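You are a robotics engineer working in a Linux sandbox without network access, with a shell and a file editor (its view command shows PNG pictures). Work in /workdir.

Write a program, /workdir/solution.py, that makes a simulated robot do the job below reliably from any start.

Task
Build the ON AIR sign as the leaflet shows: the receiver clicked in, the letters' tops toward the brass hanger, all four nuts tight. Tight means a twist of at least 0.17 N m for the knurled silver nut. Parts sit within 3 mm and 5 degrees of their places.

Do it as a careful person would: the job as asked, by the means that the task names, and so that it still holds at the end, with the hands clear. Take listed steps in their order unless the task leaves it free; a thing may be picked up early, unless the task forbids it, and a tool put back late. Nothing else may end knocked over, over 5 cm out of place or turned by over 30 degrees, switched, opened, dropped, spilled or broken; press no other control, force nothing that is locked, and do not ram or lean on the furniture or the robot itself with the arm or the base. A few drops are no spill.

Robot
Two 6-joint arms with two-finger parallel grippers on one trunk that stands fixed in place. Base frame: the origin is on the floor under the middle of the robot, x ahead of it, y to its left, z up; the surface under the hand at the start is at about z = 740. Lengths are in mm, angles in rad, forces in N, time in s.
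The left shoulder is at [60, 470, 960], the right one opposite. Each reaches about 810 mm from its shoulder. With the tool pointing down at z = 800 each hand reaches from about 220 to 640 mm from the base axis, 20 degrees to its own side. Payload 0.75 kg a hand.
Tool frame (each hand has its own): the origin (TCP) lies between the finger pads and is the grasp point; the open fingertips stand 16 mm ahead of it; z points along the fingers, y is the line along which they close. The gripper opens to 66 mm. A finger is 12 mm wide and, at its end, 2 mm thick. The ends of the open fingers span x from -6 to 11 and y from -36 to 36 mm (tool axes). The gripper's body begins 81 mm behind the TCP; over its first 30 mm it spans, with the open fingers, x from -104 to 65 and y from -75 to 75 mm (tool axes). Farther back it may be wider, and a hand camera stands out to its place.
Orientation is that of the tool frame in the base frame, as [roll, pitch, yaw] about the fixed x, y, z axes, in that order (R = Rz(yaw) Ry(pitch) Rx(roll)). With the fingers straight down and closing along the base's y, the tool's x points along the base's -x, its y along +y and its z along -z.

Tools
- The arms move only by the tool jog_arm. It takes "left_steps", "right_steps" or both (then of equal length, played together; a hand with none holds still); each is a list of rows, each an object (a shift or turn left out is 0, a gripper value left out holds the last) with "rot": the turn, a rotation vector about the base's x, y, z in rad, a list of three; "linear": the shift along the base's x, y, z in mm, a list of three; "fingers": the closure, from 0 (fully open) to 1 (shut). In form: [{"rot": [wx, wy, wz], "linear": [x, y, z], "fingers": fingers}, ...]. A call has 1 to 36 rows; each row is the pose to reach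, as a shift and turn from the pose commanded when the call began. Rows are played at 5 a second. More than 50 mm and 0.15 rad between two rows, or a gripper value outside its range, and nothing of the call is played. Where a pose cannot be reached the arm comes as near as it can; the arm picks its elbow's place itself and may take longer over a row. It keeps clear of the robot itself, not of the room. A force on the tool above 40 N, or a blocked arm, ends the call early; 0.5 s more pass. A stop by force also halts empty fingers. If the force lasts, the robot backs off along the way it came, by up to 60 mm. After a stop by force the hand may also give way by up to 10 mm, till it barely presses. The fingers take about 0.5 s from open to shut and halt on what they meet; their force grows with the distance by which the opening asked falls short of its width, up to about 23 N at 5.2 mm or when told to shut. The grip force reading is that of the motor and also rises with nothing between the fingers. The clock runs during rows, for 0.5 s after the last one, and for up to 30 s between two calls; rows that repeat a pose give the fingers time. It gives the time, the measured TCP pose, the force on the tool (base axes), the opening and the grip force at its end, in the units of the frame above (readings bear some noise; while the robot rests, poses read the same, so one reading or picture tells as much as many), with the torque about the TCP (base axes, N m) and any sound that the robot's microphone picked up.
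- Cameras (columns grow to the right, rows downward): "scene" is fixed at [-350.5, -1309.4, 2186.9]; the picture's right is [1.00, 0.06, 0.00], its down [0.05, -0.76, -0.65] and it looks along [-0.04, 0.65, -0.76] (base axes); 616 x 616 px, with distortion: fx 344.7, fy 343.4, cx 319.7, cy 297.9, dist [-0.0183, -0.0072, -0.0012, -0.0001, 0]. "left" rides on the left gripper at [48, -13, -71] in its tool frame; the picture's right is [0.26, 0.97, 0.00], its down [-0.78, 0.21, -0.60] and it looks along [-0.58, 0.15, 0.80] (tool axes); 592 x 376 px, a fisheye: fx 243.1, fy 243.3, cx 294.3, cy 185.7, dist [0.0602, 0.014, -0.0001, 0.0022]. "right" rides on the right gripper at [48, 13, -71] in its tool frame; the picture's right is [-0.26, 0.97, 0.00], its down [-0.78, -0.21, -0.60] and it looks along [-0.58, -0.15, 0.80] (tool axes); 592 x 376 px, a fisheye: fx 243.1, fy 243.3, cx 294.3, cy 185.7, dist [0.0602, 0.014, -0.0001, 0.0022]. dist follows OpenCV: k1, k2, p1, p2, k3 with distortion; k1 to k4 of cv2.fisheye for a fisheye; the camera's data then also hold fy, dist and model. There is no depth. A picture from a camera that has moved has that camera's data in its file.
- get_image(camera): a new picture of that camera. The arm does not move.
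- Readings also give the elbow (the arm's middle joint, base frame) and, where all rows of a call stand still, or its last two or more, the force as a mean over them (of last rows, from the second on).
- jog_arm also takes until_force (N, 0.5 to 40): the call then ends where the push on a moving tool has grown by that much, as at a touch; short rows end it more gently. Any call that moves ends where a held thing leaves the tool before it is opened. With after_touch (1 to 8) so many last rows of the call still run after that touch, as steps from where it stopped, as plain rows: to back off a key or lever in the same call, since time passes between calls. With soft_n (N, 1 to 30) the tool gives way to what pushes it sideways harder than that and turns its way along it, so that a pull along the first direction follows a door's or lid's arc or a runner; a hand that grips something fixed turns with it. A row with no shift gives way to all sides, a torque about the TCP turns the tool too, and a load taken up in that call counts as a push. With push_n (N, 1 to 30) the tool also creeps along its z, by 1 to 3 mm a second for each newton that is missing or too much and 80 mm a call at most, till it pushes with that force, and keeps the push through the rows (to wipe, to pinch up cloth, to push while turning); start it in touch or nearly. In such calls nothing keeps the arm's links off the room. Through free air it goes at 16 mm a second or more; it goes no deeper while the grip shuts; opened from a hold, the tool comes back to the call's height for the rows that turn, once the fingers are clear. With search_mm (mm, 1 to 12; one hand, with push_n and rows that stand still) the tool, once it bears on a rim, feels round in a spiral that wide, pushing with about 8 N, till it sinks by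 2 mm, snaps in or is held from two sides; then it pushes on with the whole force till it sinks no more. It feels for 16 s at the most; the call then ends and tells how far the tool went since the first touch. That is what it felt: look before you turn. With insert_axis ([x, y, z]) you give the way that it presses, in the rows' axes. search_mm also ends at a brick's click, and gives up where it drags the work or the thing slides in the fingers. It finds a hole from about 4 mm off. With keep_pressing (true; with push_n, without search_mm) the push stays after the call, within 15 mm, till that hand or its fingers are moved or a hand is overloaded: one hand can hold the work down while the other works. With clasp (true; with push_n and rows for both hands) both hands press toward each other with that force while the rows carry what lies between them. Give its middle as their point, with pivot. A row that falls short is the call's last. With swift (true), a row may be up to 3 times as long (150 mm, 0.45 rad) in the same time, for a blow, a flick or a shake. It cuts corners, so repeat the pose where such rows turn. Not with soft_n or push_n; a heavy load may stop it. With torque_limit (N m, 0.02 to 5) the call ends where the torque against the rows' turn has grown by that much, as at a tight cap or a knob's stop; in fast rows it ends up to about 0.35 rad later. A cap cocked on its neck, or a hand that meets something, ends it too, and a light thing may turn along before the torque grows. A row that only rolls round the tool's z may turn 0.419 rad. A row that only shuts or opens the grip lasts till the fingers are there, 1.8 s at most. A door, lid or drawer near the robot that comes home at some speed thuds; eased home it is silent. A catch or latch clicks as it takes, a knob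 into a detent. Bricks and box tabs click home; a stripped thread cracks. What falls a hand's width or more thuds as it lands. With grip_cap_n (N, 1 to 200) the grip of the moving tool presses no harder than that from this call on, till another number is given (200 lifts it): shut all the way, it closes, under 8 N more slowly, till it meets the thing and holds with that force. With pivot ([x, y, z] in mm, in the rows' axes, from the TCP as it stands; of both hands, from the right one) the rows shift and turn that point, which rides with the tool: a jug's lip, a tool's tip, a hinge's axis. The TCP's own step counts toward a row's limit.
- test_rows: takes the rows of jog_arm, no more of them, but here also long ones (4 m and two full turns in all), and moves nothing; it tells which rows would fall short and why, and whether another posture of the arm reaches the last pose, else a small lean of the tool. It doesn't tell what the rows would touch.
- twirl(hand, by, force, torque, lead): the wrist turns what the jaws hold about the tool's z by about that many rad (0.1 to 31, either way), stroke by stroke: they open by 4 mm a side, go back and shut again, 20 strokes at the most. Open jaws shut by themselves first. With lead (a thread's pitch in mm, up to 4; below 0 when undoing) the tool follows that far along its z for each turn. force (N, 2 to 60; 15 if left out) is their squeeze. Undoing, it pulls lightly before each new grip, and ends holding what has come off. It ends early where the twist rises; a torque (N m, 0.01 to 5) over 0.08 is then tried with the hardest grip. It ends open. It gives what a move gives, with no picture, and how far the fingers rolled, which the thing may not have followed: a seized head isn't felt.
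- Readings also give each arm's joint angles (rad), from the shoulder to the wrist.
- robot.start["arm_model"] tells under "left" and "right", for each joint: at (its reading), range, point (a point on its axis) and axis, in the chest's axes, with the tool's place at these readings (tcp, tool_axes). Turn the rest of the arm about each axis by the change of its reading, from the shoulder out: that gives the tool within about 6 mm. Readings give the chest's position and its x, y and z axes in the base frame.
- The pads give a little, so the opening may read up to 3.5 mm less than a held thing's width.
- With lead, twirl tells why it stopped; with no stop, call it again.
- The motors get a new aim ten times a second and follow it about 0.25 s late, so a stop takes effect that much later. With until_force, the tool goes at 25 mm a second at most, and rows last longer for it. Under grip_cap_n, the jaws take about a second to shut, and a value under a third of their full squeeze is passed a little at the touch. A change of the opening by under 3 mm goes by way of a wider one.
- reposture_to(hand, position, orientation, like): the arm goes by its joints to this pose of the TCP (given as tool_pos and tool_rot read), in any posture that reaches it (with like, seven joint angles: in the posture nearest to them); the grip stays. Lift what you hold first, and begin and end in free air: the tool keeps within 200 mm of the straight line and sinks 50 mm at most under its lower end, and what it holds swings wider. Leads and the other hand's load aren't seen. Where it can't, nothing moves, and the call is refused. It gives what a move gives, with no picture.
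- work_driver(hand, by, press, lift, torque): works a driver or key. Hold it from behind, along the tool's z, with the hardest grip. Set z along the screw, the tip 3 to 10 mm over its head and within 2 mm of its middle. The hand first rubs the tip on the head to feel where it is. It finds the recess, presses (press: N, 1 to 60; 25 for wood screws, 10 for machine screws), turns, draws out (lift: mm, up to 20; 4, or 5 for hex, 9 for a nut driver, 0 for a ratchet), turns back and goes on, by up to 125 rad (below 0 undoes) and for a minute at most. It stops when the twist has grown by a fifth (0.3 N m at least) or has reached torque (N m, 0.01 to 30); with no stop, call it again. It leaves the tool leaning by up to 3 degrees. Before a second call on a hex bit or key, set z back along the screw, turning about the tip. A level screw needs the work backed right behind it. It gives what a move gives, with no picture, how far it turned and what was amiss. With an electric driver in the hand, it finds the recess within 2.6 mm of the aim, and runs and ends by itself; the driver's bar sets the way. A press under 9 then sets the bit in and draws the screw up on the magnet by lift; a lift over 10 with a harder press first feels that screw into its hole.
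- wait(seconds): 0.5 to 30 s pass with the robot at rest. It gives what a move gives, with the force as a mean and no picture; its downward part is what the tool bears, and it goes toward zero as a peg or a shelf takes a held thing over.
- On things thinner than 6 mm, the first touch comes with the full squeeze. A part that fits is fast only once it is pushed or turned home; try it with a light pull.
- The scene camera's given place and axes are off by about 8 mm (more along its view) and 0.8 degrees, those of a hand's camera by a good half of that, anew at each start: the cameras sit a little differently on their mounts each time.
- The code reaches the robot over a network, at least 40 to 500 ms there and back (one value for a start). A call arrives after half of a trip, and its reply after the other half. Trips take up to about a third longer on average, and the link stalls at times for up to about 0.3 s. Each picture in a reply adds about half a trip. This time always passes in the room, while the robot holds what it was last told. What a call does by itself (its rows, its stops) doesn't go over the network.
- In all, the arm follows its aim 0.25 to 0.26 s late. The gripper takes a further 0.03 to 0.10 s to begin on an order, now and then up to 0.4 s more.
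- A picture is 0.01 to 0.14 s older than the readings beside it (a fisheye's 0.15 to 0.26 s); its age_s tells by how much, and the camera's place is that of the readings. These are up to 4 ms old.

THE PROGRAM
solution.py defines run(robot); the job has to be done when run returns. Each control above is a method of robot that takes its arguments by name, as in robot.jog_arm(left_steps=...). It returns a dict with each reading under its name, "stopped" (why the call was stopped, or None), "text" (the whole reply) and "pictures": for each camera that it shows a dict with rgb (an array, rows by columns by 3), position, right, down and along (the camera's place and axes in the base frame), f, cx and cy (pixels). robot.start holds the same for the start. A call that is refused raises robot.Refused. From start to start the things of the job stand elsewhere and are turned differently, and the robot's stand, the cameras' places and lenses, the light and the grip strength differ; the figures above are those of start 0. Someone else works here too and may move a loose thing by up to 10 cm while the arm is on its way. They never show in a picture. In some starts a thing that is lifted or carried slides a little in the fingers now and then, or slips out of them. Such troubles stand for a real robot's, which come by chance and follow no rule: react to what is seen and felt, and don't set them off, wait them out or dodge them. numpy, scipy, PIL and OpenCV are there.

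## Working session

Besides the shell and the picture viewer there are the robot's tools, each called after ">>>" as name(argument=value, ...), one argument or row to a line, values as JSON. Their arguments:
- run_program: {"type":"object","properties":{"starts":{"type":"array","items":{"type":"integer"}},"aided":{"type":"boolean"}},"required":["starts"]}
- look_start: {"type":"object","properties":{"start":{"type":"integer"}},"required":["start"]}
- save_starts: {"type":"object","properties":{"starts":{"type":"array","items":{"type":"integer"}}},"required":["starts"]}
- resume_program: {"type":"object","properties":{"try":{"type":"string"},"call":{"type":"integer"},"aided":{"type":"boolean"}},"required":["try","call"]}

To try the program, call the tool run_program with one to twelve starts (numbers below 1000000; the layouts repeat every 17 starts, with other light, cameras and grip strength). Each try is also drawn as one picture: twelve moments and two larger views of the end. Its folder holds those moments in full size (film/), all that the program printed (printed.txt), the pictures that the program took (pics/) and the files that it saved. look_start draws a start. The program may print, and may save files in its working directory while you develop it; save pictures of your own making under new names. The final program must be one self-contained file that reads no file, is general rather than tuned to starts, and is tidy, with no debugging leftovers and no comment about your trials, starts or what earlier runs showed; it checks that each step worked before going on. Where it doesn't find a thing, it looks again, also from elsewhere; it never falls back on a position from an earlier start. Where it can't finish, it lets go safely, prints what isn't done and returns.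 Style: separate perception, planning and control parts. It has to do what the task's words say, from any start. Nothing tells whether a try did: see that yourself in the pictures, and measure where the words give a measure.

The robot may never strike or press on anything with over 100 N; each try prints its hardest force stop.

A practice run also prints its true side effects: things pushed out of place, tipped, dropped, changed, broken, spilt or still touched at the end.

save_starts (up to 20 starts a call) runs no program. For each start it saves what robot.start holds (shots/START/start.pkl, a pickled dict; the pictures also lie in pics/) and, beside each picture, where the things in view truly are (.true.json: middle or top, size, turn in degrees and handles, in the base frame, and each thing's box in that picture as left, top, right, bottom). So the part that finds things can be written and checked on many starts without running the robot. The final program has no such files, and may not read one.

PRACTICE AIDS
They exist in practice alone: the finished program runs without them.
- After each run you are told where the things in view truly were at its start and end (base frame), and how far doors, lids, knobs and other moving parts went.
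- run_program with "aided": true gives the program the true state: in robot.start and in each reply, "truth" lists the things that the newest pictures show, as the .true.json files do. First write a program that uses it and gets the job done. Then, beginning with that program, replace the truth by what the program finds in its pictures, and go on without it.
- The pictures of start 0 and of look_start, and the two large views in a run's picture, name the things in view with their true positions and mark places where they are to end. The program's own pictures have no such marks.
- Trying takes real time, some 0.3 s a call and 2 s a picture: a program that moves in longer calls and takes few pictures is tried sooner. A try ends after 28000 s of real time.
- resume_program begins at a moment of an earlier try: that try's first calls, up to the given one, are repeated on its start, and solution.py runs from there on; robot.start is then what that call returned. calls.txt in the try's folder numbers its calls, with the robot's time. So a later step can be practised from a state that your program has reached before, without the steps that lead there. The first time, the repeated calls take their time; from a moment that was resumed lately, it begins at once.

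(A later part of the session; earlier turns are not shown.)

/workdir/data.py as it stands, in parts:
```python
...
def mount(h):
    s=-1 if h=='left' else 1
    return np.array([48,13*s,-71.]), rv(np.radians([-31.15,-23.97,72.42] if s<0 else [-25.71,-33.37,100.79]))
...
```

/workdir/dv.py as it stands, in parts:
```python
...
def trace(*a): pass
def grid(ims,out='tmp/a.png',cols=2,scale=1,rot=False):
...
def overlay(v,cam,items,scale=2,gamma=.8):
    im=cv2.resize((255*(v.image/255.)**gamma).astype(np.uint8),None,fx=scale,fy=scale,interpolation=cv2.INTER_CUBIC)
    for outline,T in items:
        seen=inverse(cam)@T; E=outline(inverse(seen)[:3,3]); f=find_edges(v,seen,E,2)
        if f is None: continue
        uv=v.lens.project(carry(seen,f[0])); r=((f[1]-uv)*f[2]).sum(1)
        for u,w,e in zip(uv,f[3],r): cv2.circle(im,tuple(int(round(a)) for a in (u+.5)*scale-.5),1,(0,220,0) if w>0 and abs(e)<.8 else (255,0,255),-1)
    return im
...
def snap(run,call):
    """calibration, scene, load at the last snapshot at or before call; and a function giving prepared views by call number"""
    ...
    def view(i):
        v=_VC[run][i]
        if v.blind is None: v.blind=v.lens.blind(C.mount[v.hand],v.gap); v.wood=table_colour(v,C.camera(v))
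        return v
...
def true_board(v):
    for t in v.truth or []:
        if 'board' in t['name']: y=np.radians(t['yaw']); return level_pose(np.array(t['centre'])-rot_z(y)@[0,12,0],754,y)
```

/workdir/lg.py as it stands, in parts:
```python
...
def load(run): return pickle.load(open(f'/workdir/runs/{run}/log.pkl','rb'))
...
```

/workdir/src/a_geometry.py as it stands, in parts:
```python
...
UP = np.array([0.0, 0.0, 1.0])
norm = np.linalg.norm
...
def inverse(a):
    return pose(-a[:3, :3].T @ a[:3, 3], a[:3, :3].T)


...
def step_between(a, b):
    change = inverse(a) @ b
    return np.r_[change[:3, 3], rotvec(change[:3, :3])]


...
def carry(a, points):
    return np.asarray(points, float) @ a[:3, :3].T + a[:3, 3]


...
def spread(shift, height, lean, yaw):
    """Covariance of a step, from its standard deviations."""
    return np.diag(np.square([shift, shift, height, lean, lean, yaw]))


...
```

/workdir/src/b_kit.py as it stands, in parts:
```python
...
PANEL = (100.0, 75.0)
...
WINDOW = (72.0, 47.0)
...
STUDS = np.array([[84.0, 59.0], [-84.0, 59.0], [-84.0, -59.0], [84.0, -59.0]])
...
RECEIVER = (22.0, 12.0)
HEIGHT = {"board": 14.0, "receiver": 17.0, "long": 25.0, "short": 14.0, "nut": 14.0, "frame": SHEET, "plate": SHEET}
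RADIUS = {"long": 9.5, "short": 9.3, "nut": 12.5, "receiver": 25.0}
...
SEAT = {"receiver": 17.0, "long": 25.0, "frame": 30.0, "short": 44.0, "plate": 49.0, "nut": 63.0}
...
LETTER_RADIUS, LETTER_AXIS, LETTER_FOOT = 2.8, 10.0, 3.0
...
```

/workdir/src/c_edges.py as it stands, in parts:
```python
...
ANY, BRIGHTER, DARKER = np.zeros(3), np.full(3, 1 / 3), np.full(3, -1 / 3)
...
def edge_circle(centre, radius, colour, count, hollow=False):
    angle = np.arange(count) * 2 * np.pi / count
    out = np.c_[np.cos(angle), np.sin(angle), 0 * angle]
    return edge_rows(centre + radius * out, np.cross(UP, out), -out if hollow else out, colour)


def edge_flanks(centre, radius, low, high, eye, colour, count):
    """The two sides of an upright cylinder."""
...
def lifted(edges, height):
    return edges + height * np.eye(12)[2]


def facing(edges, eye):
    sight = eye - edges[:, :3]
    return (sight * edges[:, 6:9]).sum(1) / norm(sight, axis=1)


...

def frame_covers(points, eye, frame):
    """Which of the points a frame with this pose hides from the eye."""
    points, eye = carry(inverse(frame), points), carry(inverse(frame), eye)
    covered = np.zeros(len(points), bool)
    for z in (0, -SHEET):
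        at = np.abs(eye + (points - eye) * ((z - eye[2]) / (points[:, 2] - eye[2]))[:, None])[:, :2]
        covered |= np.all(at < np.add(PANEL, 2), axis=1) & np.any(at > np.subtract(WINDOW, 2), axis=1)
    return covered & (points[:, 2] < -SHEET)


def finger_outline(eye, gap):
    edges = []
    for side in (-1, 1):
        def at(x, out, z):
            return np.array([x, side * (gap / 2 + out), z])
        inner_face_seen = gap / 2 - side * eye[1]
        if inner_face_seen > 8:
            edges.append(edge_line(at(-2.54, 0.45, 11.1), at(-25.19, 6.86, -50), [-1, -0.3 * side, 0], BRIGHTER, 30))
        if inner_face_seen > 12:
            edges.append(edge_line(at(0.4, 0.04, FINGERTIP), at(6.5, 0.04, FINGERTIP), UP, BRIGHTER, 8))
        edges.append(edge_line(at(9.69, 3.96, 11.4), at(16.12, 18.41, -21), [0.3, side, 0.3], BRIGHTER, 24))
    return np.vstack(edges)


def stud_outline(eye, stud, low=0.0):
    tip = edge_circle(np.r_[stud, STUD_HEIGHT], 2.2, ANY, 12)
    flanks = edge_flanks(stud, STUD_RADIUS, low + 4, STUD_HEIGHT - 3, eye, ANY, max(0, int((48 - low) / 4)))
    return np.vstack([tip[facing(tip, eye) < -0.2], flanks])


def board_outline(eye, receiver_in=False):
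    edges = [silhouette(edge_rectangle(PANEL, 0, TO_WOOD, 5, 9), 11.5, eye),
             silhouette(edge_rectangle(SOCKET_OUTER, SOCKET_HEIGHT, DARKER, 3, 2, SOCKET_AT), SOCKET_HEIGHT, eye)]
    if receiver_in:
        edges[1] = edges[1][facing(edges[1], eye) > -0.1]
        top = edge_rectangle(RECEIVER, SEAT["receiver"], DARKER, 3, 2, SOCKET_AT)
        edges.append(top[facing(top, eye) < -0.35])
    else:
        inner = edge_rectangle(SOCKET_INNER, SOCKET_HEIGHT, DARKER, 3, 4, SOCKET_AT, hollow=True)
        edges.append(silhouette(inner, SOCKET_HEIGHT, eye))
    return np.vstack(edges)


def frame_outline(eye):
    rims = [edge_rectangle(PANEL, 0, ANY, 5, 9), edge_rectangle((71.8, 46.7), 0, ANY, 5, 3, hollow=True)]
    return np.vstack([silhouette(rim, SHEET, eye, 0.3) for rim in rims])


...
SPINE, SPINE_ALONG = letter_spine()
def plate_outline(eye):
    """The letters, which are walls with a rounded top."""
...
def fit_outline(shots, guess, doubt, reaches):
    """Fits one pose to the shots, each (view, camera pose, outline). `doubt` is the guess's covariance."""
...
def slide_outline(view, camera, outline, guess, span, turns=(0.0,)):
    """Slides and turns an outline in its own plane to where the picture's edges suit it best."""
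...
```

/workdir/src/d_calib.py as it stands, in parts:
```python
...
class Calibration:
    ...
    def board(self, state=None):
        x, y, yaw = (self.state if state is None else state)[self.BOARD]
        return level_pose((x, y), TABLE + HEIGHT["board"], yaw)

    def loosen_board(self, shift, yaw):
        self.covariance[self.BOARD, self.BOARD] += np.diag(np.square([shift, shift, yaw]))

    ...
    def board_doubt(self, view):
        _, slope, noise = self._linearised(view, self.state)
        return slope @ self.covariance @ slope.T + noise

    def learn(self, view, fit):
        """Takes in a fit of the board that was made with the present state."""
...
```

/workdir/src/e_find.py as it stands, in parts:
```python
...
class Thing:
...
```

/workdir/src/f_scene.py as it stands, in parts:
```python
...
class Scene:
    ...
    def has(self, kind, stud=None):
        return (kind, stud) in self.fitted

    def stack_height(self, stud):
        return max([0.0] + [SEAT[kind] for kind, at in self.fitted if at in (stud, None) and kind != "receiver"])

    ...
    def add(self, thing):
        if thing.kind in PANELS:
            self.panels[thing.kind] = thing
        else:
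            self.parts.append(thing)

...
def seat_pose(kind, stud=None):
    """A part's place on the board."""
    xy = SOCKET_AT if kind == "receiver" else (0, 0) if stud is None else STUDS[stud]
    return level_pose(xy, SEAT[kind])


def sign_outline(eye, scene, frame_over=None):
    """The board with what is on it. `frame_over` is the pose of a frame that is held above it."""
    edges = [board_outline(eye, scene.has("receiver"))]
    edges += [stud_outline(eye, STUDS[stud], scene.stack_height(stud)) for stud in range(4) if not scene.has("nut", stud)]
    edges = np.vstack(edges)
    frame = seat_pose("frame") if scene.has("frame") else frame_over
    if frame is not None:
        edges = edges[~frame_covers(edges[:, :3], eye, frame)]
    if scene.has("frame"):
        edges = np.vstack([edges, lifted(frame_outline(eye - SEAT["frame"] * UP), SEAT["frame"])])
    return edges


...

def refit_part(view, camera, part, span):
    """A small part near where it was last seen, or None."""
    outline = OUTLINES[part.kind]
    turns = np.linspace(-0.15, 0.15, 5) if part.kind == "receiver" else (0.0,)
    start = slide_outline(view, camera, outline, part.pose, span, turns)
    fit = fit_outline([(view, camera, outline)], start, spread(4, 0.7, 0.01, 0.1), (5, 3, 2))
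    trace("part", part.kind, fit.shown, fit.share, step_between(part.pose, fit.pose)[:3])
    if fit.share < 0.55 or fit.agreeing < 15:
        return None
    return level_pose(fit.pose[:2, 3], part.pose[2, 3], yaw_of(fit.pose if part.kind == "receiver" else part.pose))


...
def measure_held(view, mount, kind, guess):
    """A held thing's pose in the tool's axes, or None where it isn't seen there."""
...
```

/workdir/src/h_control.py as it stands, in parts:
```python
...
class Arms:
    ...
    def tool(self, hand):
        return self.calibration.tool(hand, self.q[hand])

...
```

View /workdir/tmp/a.png

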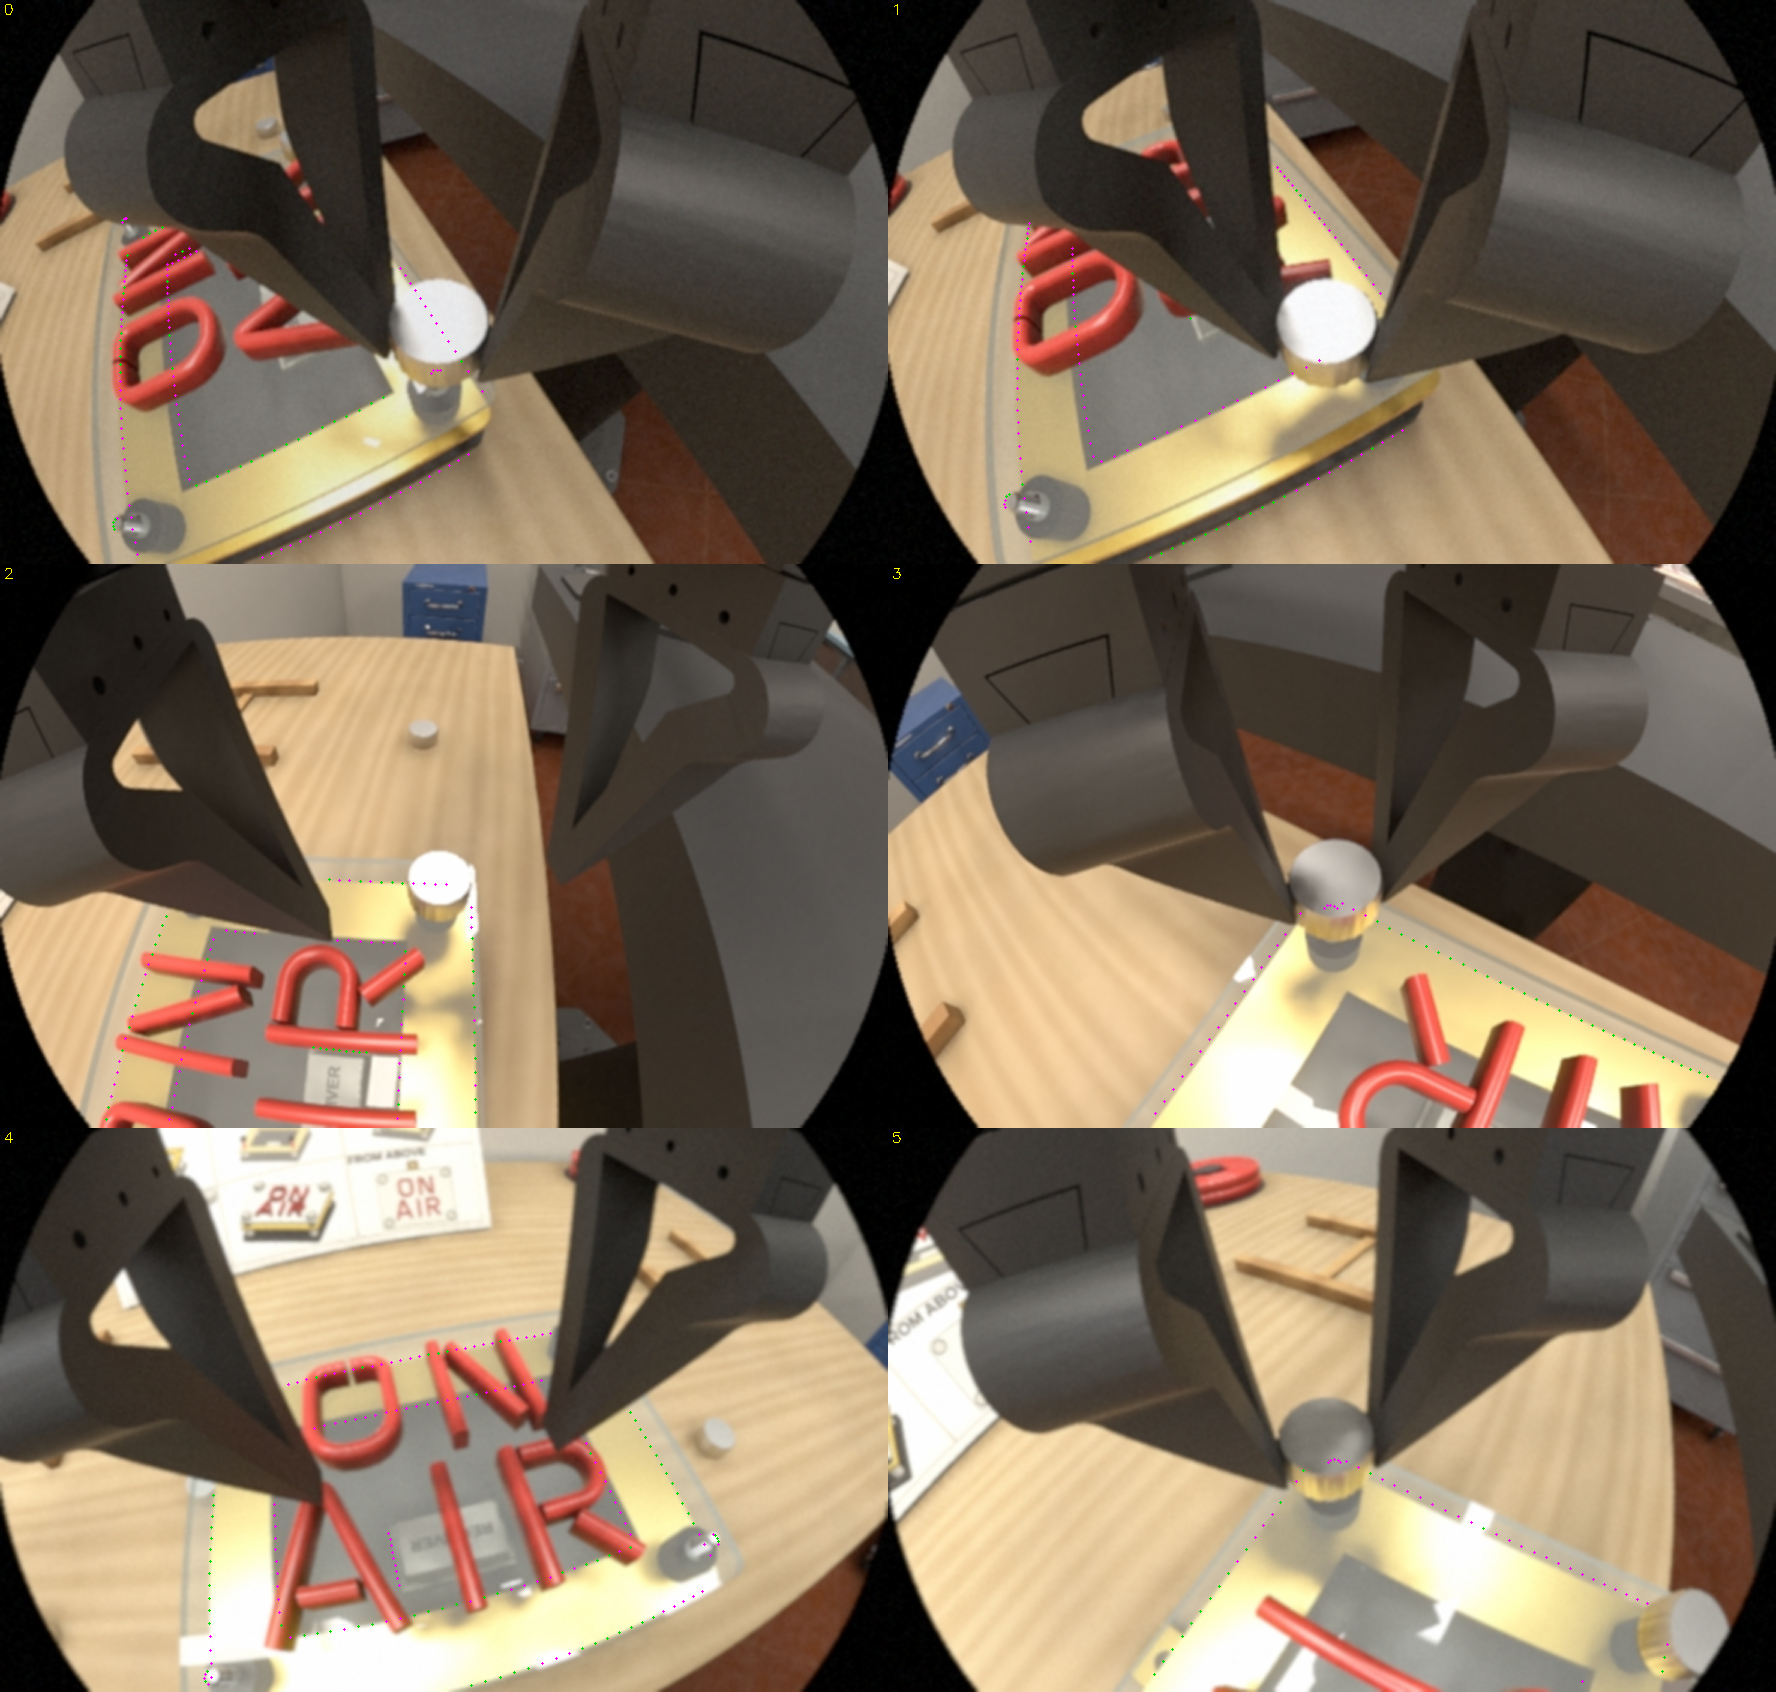

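```bash
cd /workdir && cp -r src old/src_008 && python - <<'E'
import re
p='src/f_scene.py'; s=open(p).read()
a=s.index('def sign_outline'); b=s.index('def refit_part')
s=s[:a]+'''def sign_outline(eye, scene, load=None):
    """The board with what is on it, less what is hidden. `load` is a held thing with its pose in the board's axes."""
    things = [Thing(kind, seat_pose(kind, stud)) for kind, stud in scene.fitted if kind != "receiver"]
    things += [] if load is None else [load]
    edges = [board_outline(eye, scene.has("receiver"))]
    for stud, xy in enumerate(STUDS):
        if not scene.has("nut", stud):
            edges.append(stud_outline(eye, xy, scene.stack_height(stud)))
        if scene.has("short", stud):
            edges.append(foot_outline(eye, np.r_[xy, SEAT["frame"]], "short"))
    if scene.has("frame"):
        edges.append(lifted(frame_outline(eye - SEAT["frame"] * UP), SEAT["frame"]))
    edges = np.vstack(edges)
    for thing in things:
        edges = edges[~hides(thing.kind, thing.pose, eye, edges[:, :3])]
    if scene.has("plate"):
        letters = lifted(plate_outline(eye - SEAT["plate"] * UP)[::3], SEAT["plate"])
        if load is not None:
            letters = letters[~hides(load.kind, load.pose, eye, letters[:, :3])]
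        edges = np.vstack([edges, letters])
    return edges


def track_board(view, calibration, scene, load=None):
    """The board as this view shows it, which also refines the calibration; None if it isn't near its place."""
    camera, guess = calibration.camera(view), calibration.board()
    over = load and Thing(load.kind, inverse(guess) @ calibration.tool(view.hand, view.q) @ load.pose)
    outline = functools.partial(sign_outline, scene=scene, load=over)
    doubt = 2 * calibration.board_doubt(view) + spread(1.5, 0.1, 0.001, 0.015)
    fit = fit_outline([(view, camera, outline)], guess, doubt, (5, 3, 2, 2))
    for span, turn in ((8, 0.06), (22, 0.2)):
        if fit.share < 0.72:
            start = slide_outline(view, camera, outline, guess, span, np.linspace(-turn, turn, 7))
            other = fit_outline([(view, camera, outline)], start, doubt, (5, 3, 2, 2))
            fit = other if other.agreeing > 1.1 * fit.agreeing and other.share > fit.share else fit
    change = step_between(guess, fit.pose)
    trace("board", view.hand, fit.shown, fit.share, change[:3], np.degrees(change[3:]))
    if fit.share < (0.5 if norm(change[:2]) < 4 else 0.62) or fit.agreeing < 25:
        return None
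    seen = inverse(camera) @ fit.pose
    calibration.loosen_board(0.3 + max(0.0, norm(change[:2]) - 1), 0.003 + abs(change[5]))
    calibration.learn(view, fit)
    return calibration.camera(view) @ seen


'''+s[b:]
open(p,'w').write(s)
p='src/c_edges.py'; s=open(p).read()
a=s.index('def frame_covers'); b=s.index('def finger_outline')
s=s[:a]+'''def hides(kind, a, eye, points):
    """Which of the points a thing with the pose `a` hides from the eye."""
    points, eye = carry(inverse(a), points), carry(inverse(a), eye)

    def crossing(z):
        return (eye + (points - eye) * ((z - eye[2]) / (points[:, 2] - eye[2]))[:, None])[:, :2]

    hidden = np.zeros(len(points), bool)
    for z in (LETTER_FOOT + 2, LETTER_AXIS) if kind == "plate" else np.linspace(-HEIGHT[kind], 0, 3):
        at = crossing(z)
        if kind == "plate":
            within = (norm(at[:, None] - SPINE, axis=2) < LETTER_RADIUS + 1.5).any(1)
        elif kind == "frame":
            within = np.all(np.abs(at) < np.add(PANEL, 2), axis=1) & np.any(np.abs(at) > np.subtract(WINDOW, 2), axis=1)
        elif kind == "receiver":
            within = np.all(np.abs(at) < np.add(RECEIVER, 1), axis=1)
        else:
            within = norm(at, axis=1) < RADIUS[kind] + 1
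        hidden |= within & (points[:, 2] < z - 0.5) & ((points[:, 2] < -HEIGHT[kind] - 0.5) | (kind == "plate"))
    return hidden


'''+s[b:]
s=s.replace('''def board_outline(''','''def foot_outline(eye, centre, kind):
    """The sides and the near bottom edge of a dark spacer."""
    foot = edge_circle(centre, RADIUS[kind], BRIGHTER, 24)
    flanks = edge_flanks(centre[:2], RADIUS[kind], centre[2] + 1, centre[2] + HEIGHT[kind] - 3, eye, BRIGHTER, 4)
    return np.vstack([foot[facing(foot, eye) > 0.05], flanks])


def board_outline(''')
open(p,'w').write(s)
E
cat > t17.py <<'E'
from dv import *
import dv,re
run=sys.argv[1]; lo,hi=int(sys.argv[2]),int(sys.argv[3]); show=[int(a) for a in sys.argv[4:]]
old={int(l.split()[0]):l.split() for l in open(f'runs/{run}/trace.txt') if re.match(r'\d+ board',l)}
S=pickle.load(open(f'runs/{run}/snaps.pkl','rb')); cur=None; ims=[]; out={}
def tr(*a): out[a[0]]=a
dv.trace=tr
for c in sorted(old):
    if not lo<=c<=hi: continue
    k=max(k for k in S if k<c)
    if k!=cur: C,sc,load,view=snap(run,k); cur=k
    v=view(c); L=load[v.hand] if v.gap<40 else None
    if v.gap>40 and c in S: sc=snap(run,c)[1]
    if L:
        p=measure_held(v,C.mount[v.hand],L.kind,L.pose); L.pose=L.pose if p is None else p
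    t0=time.time(); B=track_board(v,C,sc,L); dt=time.time()-t0; a=out['board']; T=true_board(v)
    print(c,L and L.kind,'old',old[c][3],old[c][4],'new %d %.2f'%(a[2],a[3]),a[4],a[5],'vs true',None if B is None or T is None else step_between(T,B)[[0,1,5]]*[1,1,57],'%.2fs'%dt)
    if c in show:
        over=L and Thing(L.kind,inverse(B)@C.tool(v.hand,v.q)@L.pose)
        ims.append(overlay(v,C.camera(v),[(functools.partial(sign_outline,scene=sc,load=over),B)],1.5))
if ims: grid(ims,cols=2,rot=True)
E
python t17.py 008_start13 496 675 528 564 626 645 | cut -c1-170
```

```text
497 short old 88 0.78 new 101 0.82 [ 1.43 -0.44  0.31] [-0.32 -0.31 -0.06] vs true [-1.06 -5.37  0.03] 0.05s
499 short old 75 0.84 new 81 0.93 [ 0.7  -0.36 -0.11] [-0.42 -0.23 -0.04] vs true [-0.97 -5.4   0.01] 0.04s
503 short old 72 0.82 new 82 0.89 [-0.31 -0.5  -0.02] [-0.38 -0.2   0.13] vs true [-1.74 -5.59  0.13] 0.04s
507 short old 72 0.78 new 81 0.93 [-0.56  0.02  0.15] [-0.4  -0.14 -0.02] vs true [-2.17 -5.18  0.08] 0.04s
509 short old 76 0.74 new 83 0.84 [ 0.12 -0.68  0.45] [-0.41 -0.13 -0.03] vs true [-1.72 -5.81  0.08] 0.04s
511 short old 76 0.86 new 79 0.86 [-0.04 -0.3  -0.21] [-0.22 -0.17  0.13] vs true [-1.83 -5.57  0.22] 0.04s
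515 None old 84 0.94 new 120 0.92 [ 0.51 -0.81  0.46] [-0.71 -0.22 -0.02] vs true [-1.34 -6.11  0.18] 0.04s
526 plate old 149 0.59 new 152 0.62 [-0.1  -0.59  0.55] [-0.28  0.57  0.11] vs true [-1.45 -6.06  0.24] 0.51s
528 plate old 159 0.65 new 148 0.70 [ 0.01 -0.52 -0.05] [0.01 0.69 0.32] vs true [-1.26 -6.09  0.5 ] 0.46s
532 plate old 157 0.67 new 142 0.72 [ 0.45 -0.12  0.43] [-0.18  0.61 -0.13] vs true [-0.81 -5.85  0.33] 0.50s
536 plate old 160 0.60 new 146 0.63 [ 0.12 -0.28  0.23] [0.02 0.78 0.1 ] vs true [-1.   -5.96  0.47] 0.51s
540 plate old 156 0.57 new 149 0.61 [-0.33  0.33  0.04] [-0.09  0.3  -0.11] vs true [-1.36 -5.49  0.31] 0.49s
545 plate old 153 0.65 new 140 0.63 [-0.05  0.02  0.13] [-0.22  0.29 -0.  ] vs true [-1.22 -5.65  0.34] 0.50s
547 plate old 151 0.60 new 139 0.59 [-0.57 -0.46  0.62] [-0.15  0.17  0.09] vs true [-1.81 -6.04  0.44] 0.50s
551 None old 167 0.50 new 288 0.56 [ 0.18  0.17 -0.24] [-0.09  0.29  0.04] vs true [-1.24 -5.5   0.44] 0.56s
562 nut old 58 0.91 new 105 0.70 [-0.01  0.27 -1.46] [-0.06 -0.19  0.06] vs true [-1.2  -5.39  0.31] 0.55s
564 nut old 55 0.84 new 87 0.69 [-1.25 -0.15 -0.33] [-0.32  0.11  0.06] vs true [-2.28 -5.79  0.34] 0.52s
568 nut old 55 0.82 new 90 0.66 [ 0.01 -0.22 -0.89] [-0.42  0.09 -0.08] vs true [-1.64 -5.82  0.24] 0.50s
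572 nut old 53 0.87 new 85 0.71 [-0.49  0.29  0.02] [-0.32  0.11 -0.05] vs true [-2.12 -5.33  0.29] 0.53s
576 nut old 55 0.84 new 87 0.66 [-0.4  -0.16 -0.28] [-0.27  0.11  0.02] vs true [-2.18 -5.63  0.37] 0.50s
579 nut old 53 0.83 new 90 0.63 [ 0.79 -0.68 -1.43] [-0.36 -0.09 -0.3 ] vs true [-0.15 -6.16  0.1 ] 0.52s
582 nut old 51 0.80 new 92 0.64 [ 1.96 -4.12  0.18] [-0.07  0.31 -1.14] vs true [-1.35 -5.72  0.08] 0.48s
587 nut old 55 0.78 new 107 0.67 [ 1.37 -0.2   0.97] [-0.24  0.16 -0.21] vs true [-1.84 -4.79 -0.07] 0.50s
592 nut old 54 0.78 new 101 0.74 [-0.79  0.38  0.97] [-0.18  0.75 -0.12] vs true [-2.   -4.32 -0.1 ] 0.06s
597 nut old 56 0.75 new 102 0.74 [-0.47 -0.37  0.97] [-0.4   0.57 -0.24] vs true [-1.72 -4.89 -0.21] 0.07s
602 nut old 51 0.76 new 89 0.81 [-1.28  0.18  1.24] [-0.19  0.94 -0.45] vs true [-2.17 -4.46  0.46] 0.07s
607 nut old 56 0.75 new 103 0.59 [ 1.19 -0.61  0.55] [-0.28  0.2   0.25] vs true [-0.96 -4.18  0.9 ] 0.54s
612 nut old 52 0.75 new 89 0.64 [ 0.25 -1.11  0.32] [-0.33  0.39 -0.13] vs true [-1.07 -4.87  0.75] 0.53s
617 nut old 51 0.76 new 90 0.67 [-0.72 -0.24 -0.31] [0.1  0.54 0.23] vs true [-1.   -5.44  0.08] 0.51s
622 nut old 111 0.33 new 176 0.58 [ 6.84 -1.26 -0.54] [-0.08  0.15  4.68] vs true None 0.52s
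626 None old 100 0.56 new 154 0.62 [ 7.78 -1.16 -0.99] [ 0.17 -0.18  4.56] vs true None 0.49sTraceback (most recent call last):
  File "/workdir/t17.py", line 20, in <module>
    ims.append(overlay(v,C.camera(v),[(functools.partial(sign_outline,scene=sc,load=over),B)],1.5))
               ~~~~~~~^^^^^^^^^^^^^^^^^^^^^^^^^^^^^^^^^^^^^^^^^^^^^^^^^^^^^^^^^^^^^^^^^^^^^^^^^^^^
  File "/workdir/dv.py", line 35, in overlay
    seen=inverse(cam)@T; E=outline(inverse(seen)[:3,3]); f=find_edges(v,seen,E,2)
         ~~~~~~~~~~~~^~
ValueError: matmul: Input operand 1 does not have enough dimensions (has 0, gufunc core with signature (n?,k),(k,m?)->(n?,m?) requires 1)
```

View /workdir/tmp/a.png

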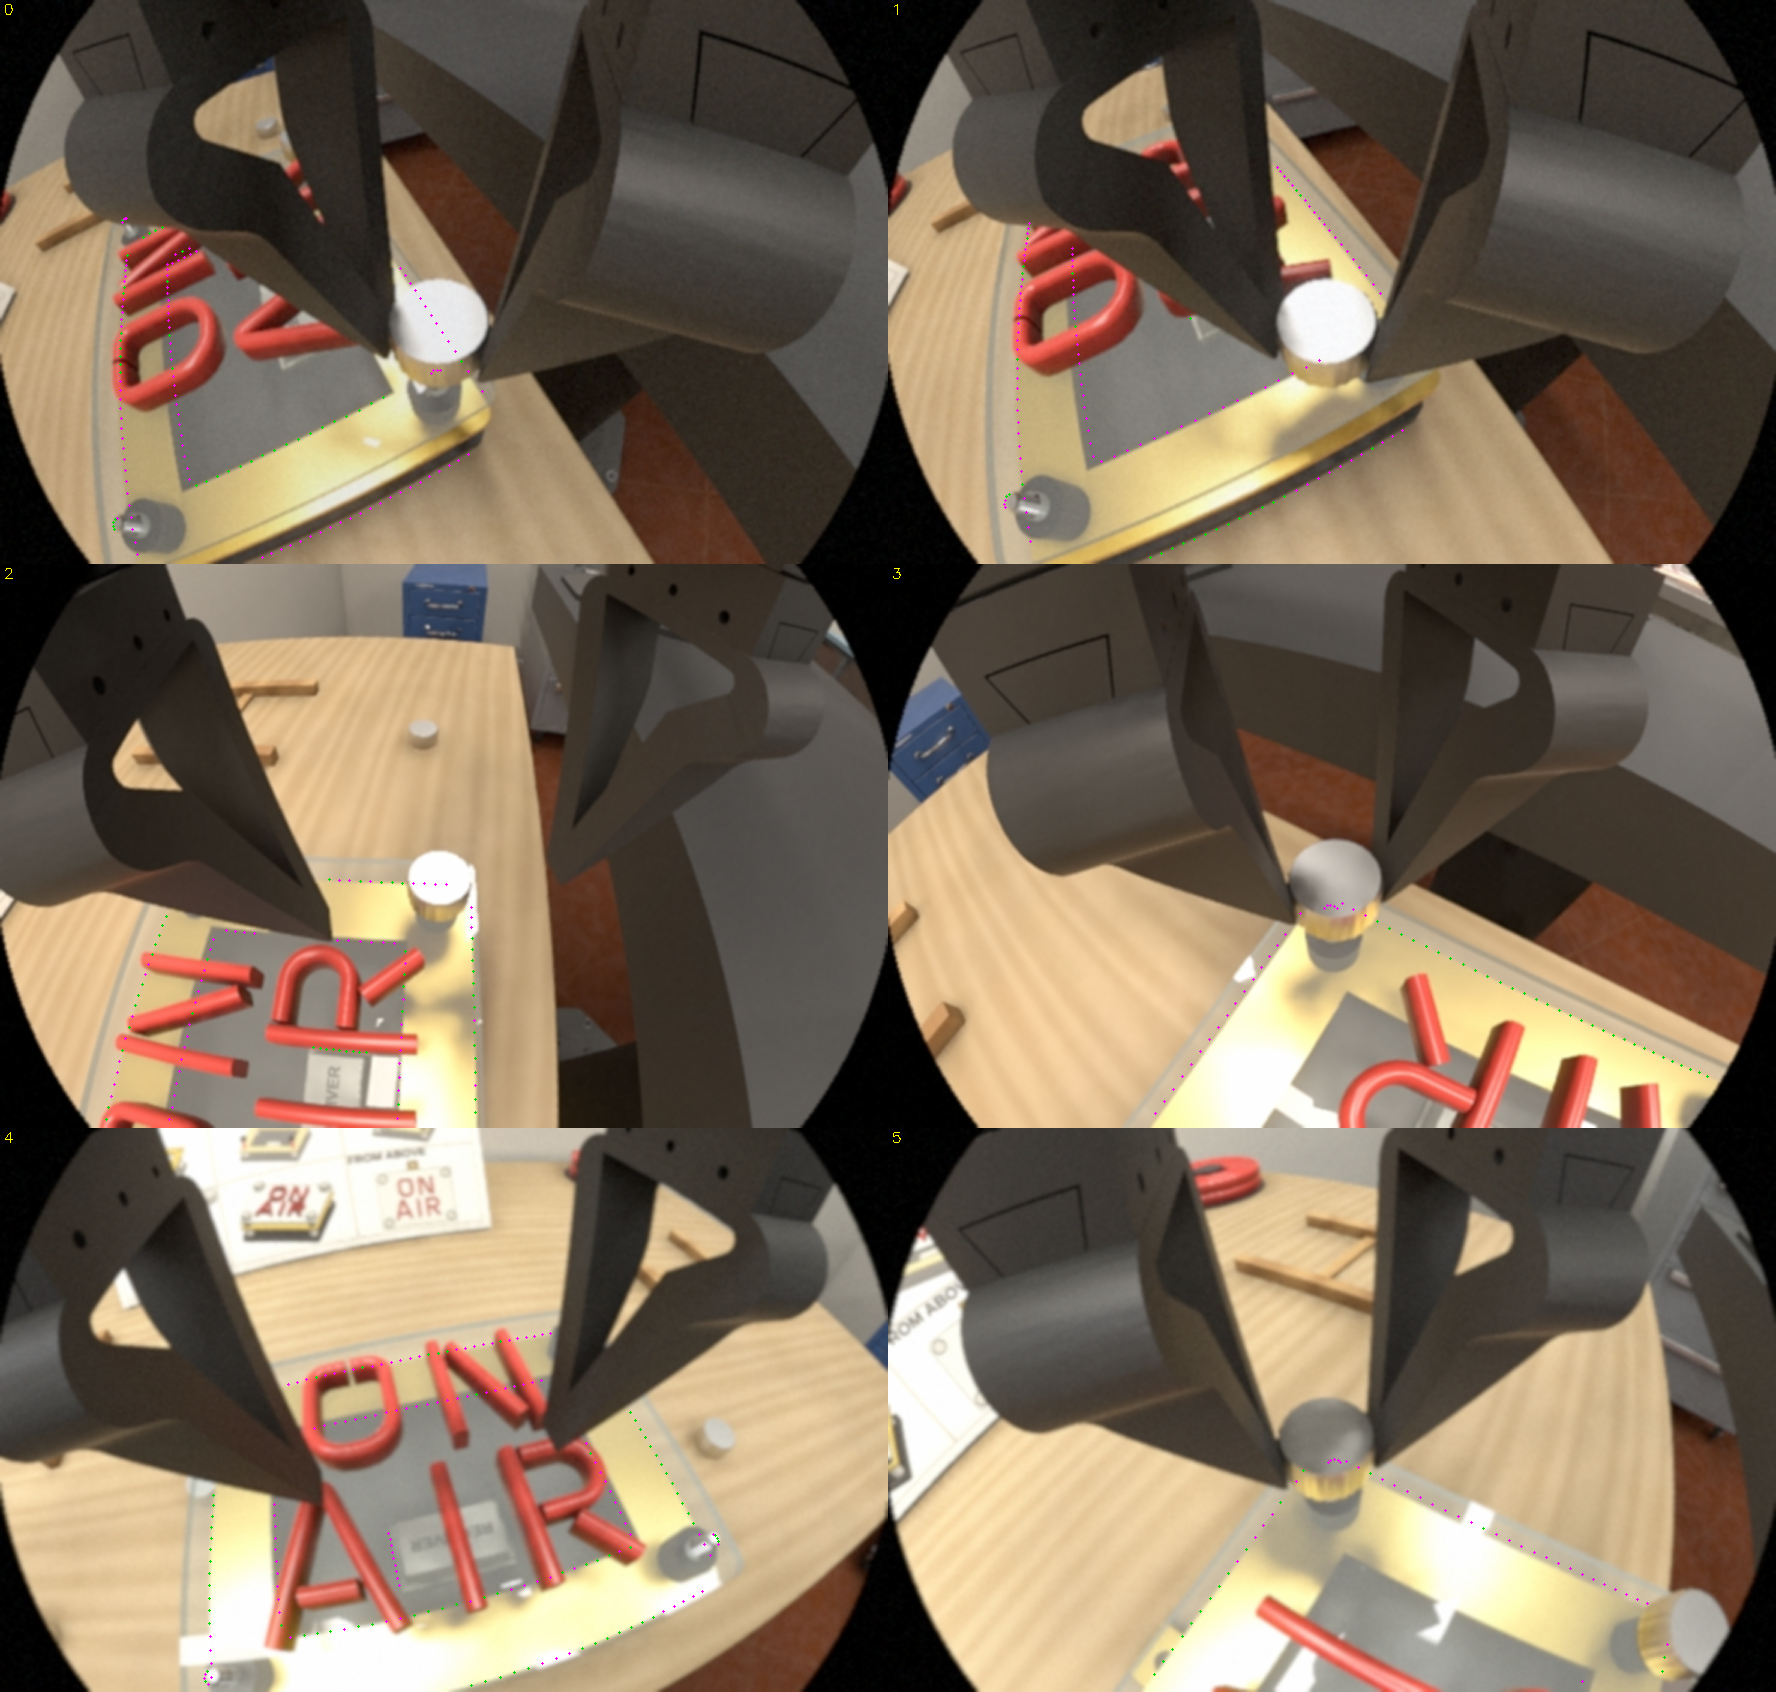

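```bash
cd /workdir && sed -i 's/    if c in show:/    if c in show and B is not None:/' t17.py && python t17.py 008_start13 520 650 540 551 564 645 | cut -c1-170 | tail -4
```

```text
639 nut old 152 0.59 new 204 0.47 [ 1.25  0.83 -0.99] [-0.2   0.03  0.1 ] vs true None 0.51s
641 nut old 131 0.63 new 163 0.56 [ 1.33  0.59 -1.08] [0.12 0.04 0.19] vs true [ 0.37 -4.45  0.  ] 0.55s
645 nut old 128 0.62 new 167 0.53 [-0.45 -0.28 -1.31] [0.1  0.17 0.04] vs true [-0.27 -4.91 -0.01] 0.56s
649 nut old 126 0.64 new 164 0.55 [-0.2  -0.4  -1.42] [ 0.07  0.23 -0.05] vs true [-0.11 -5.13 -0.08] 0.51s
```

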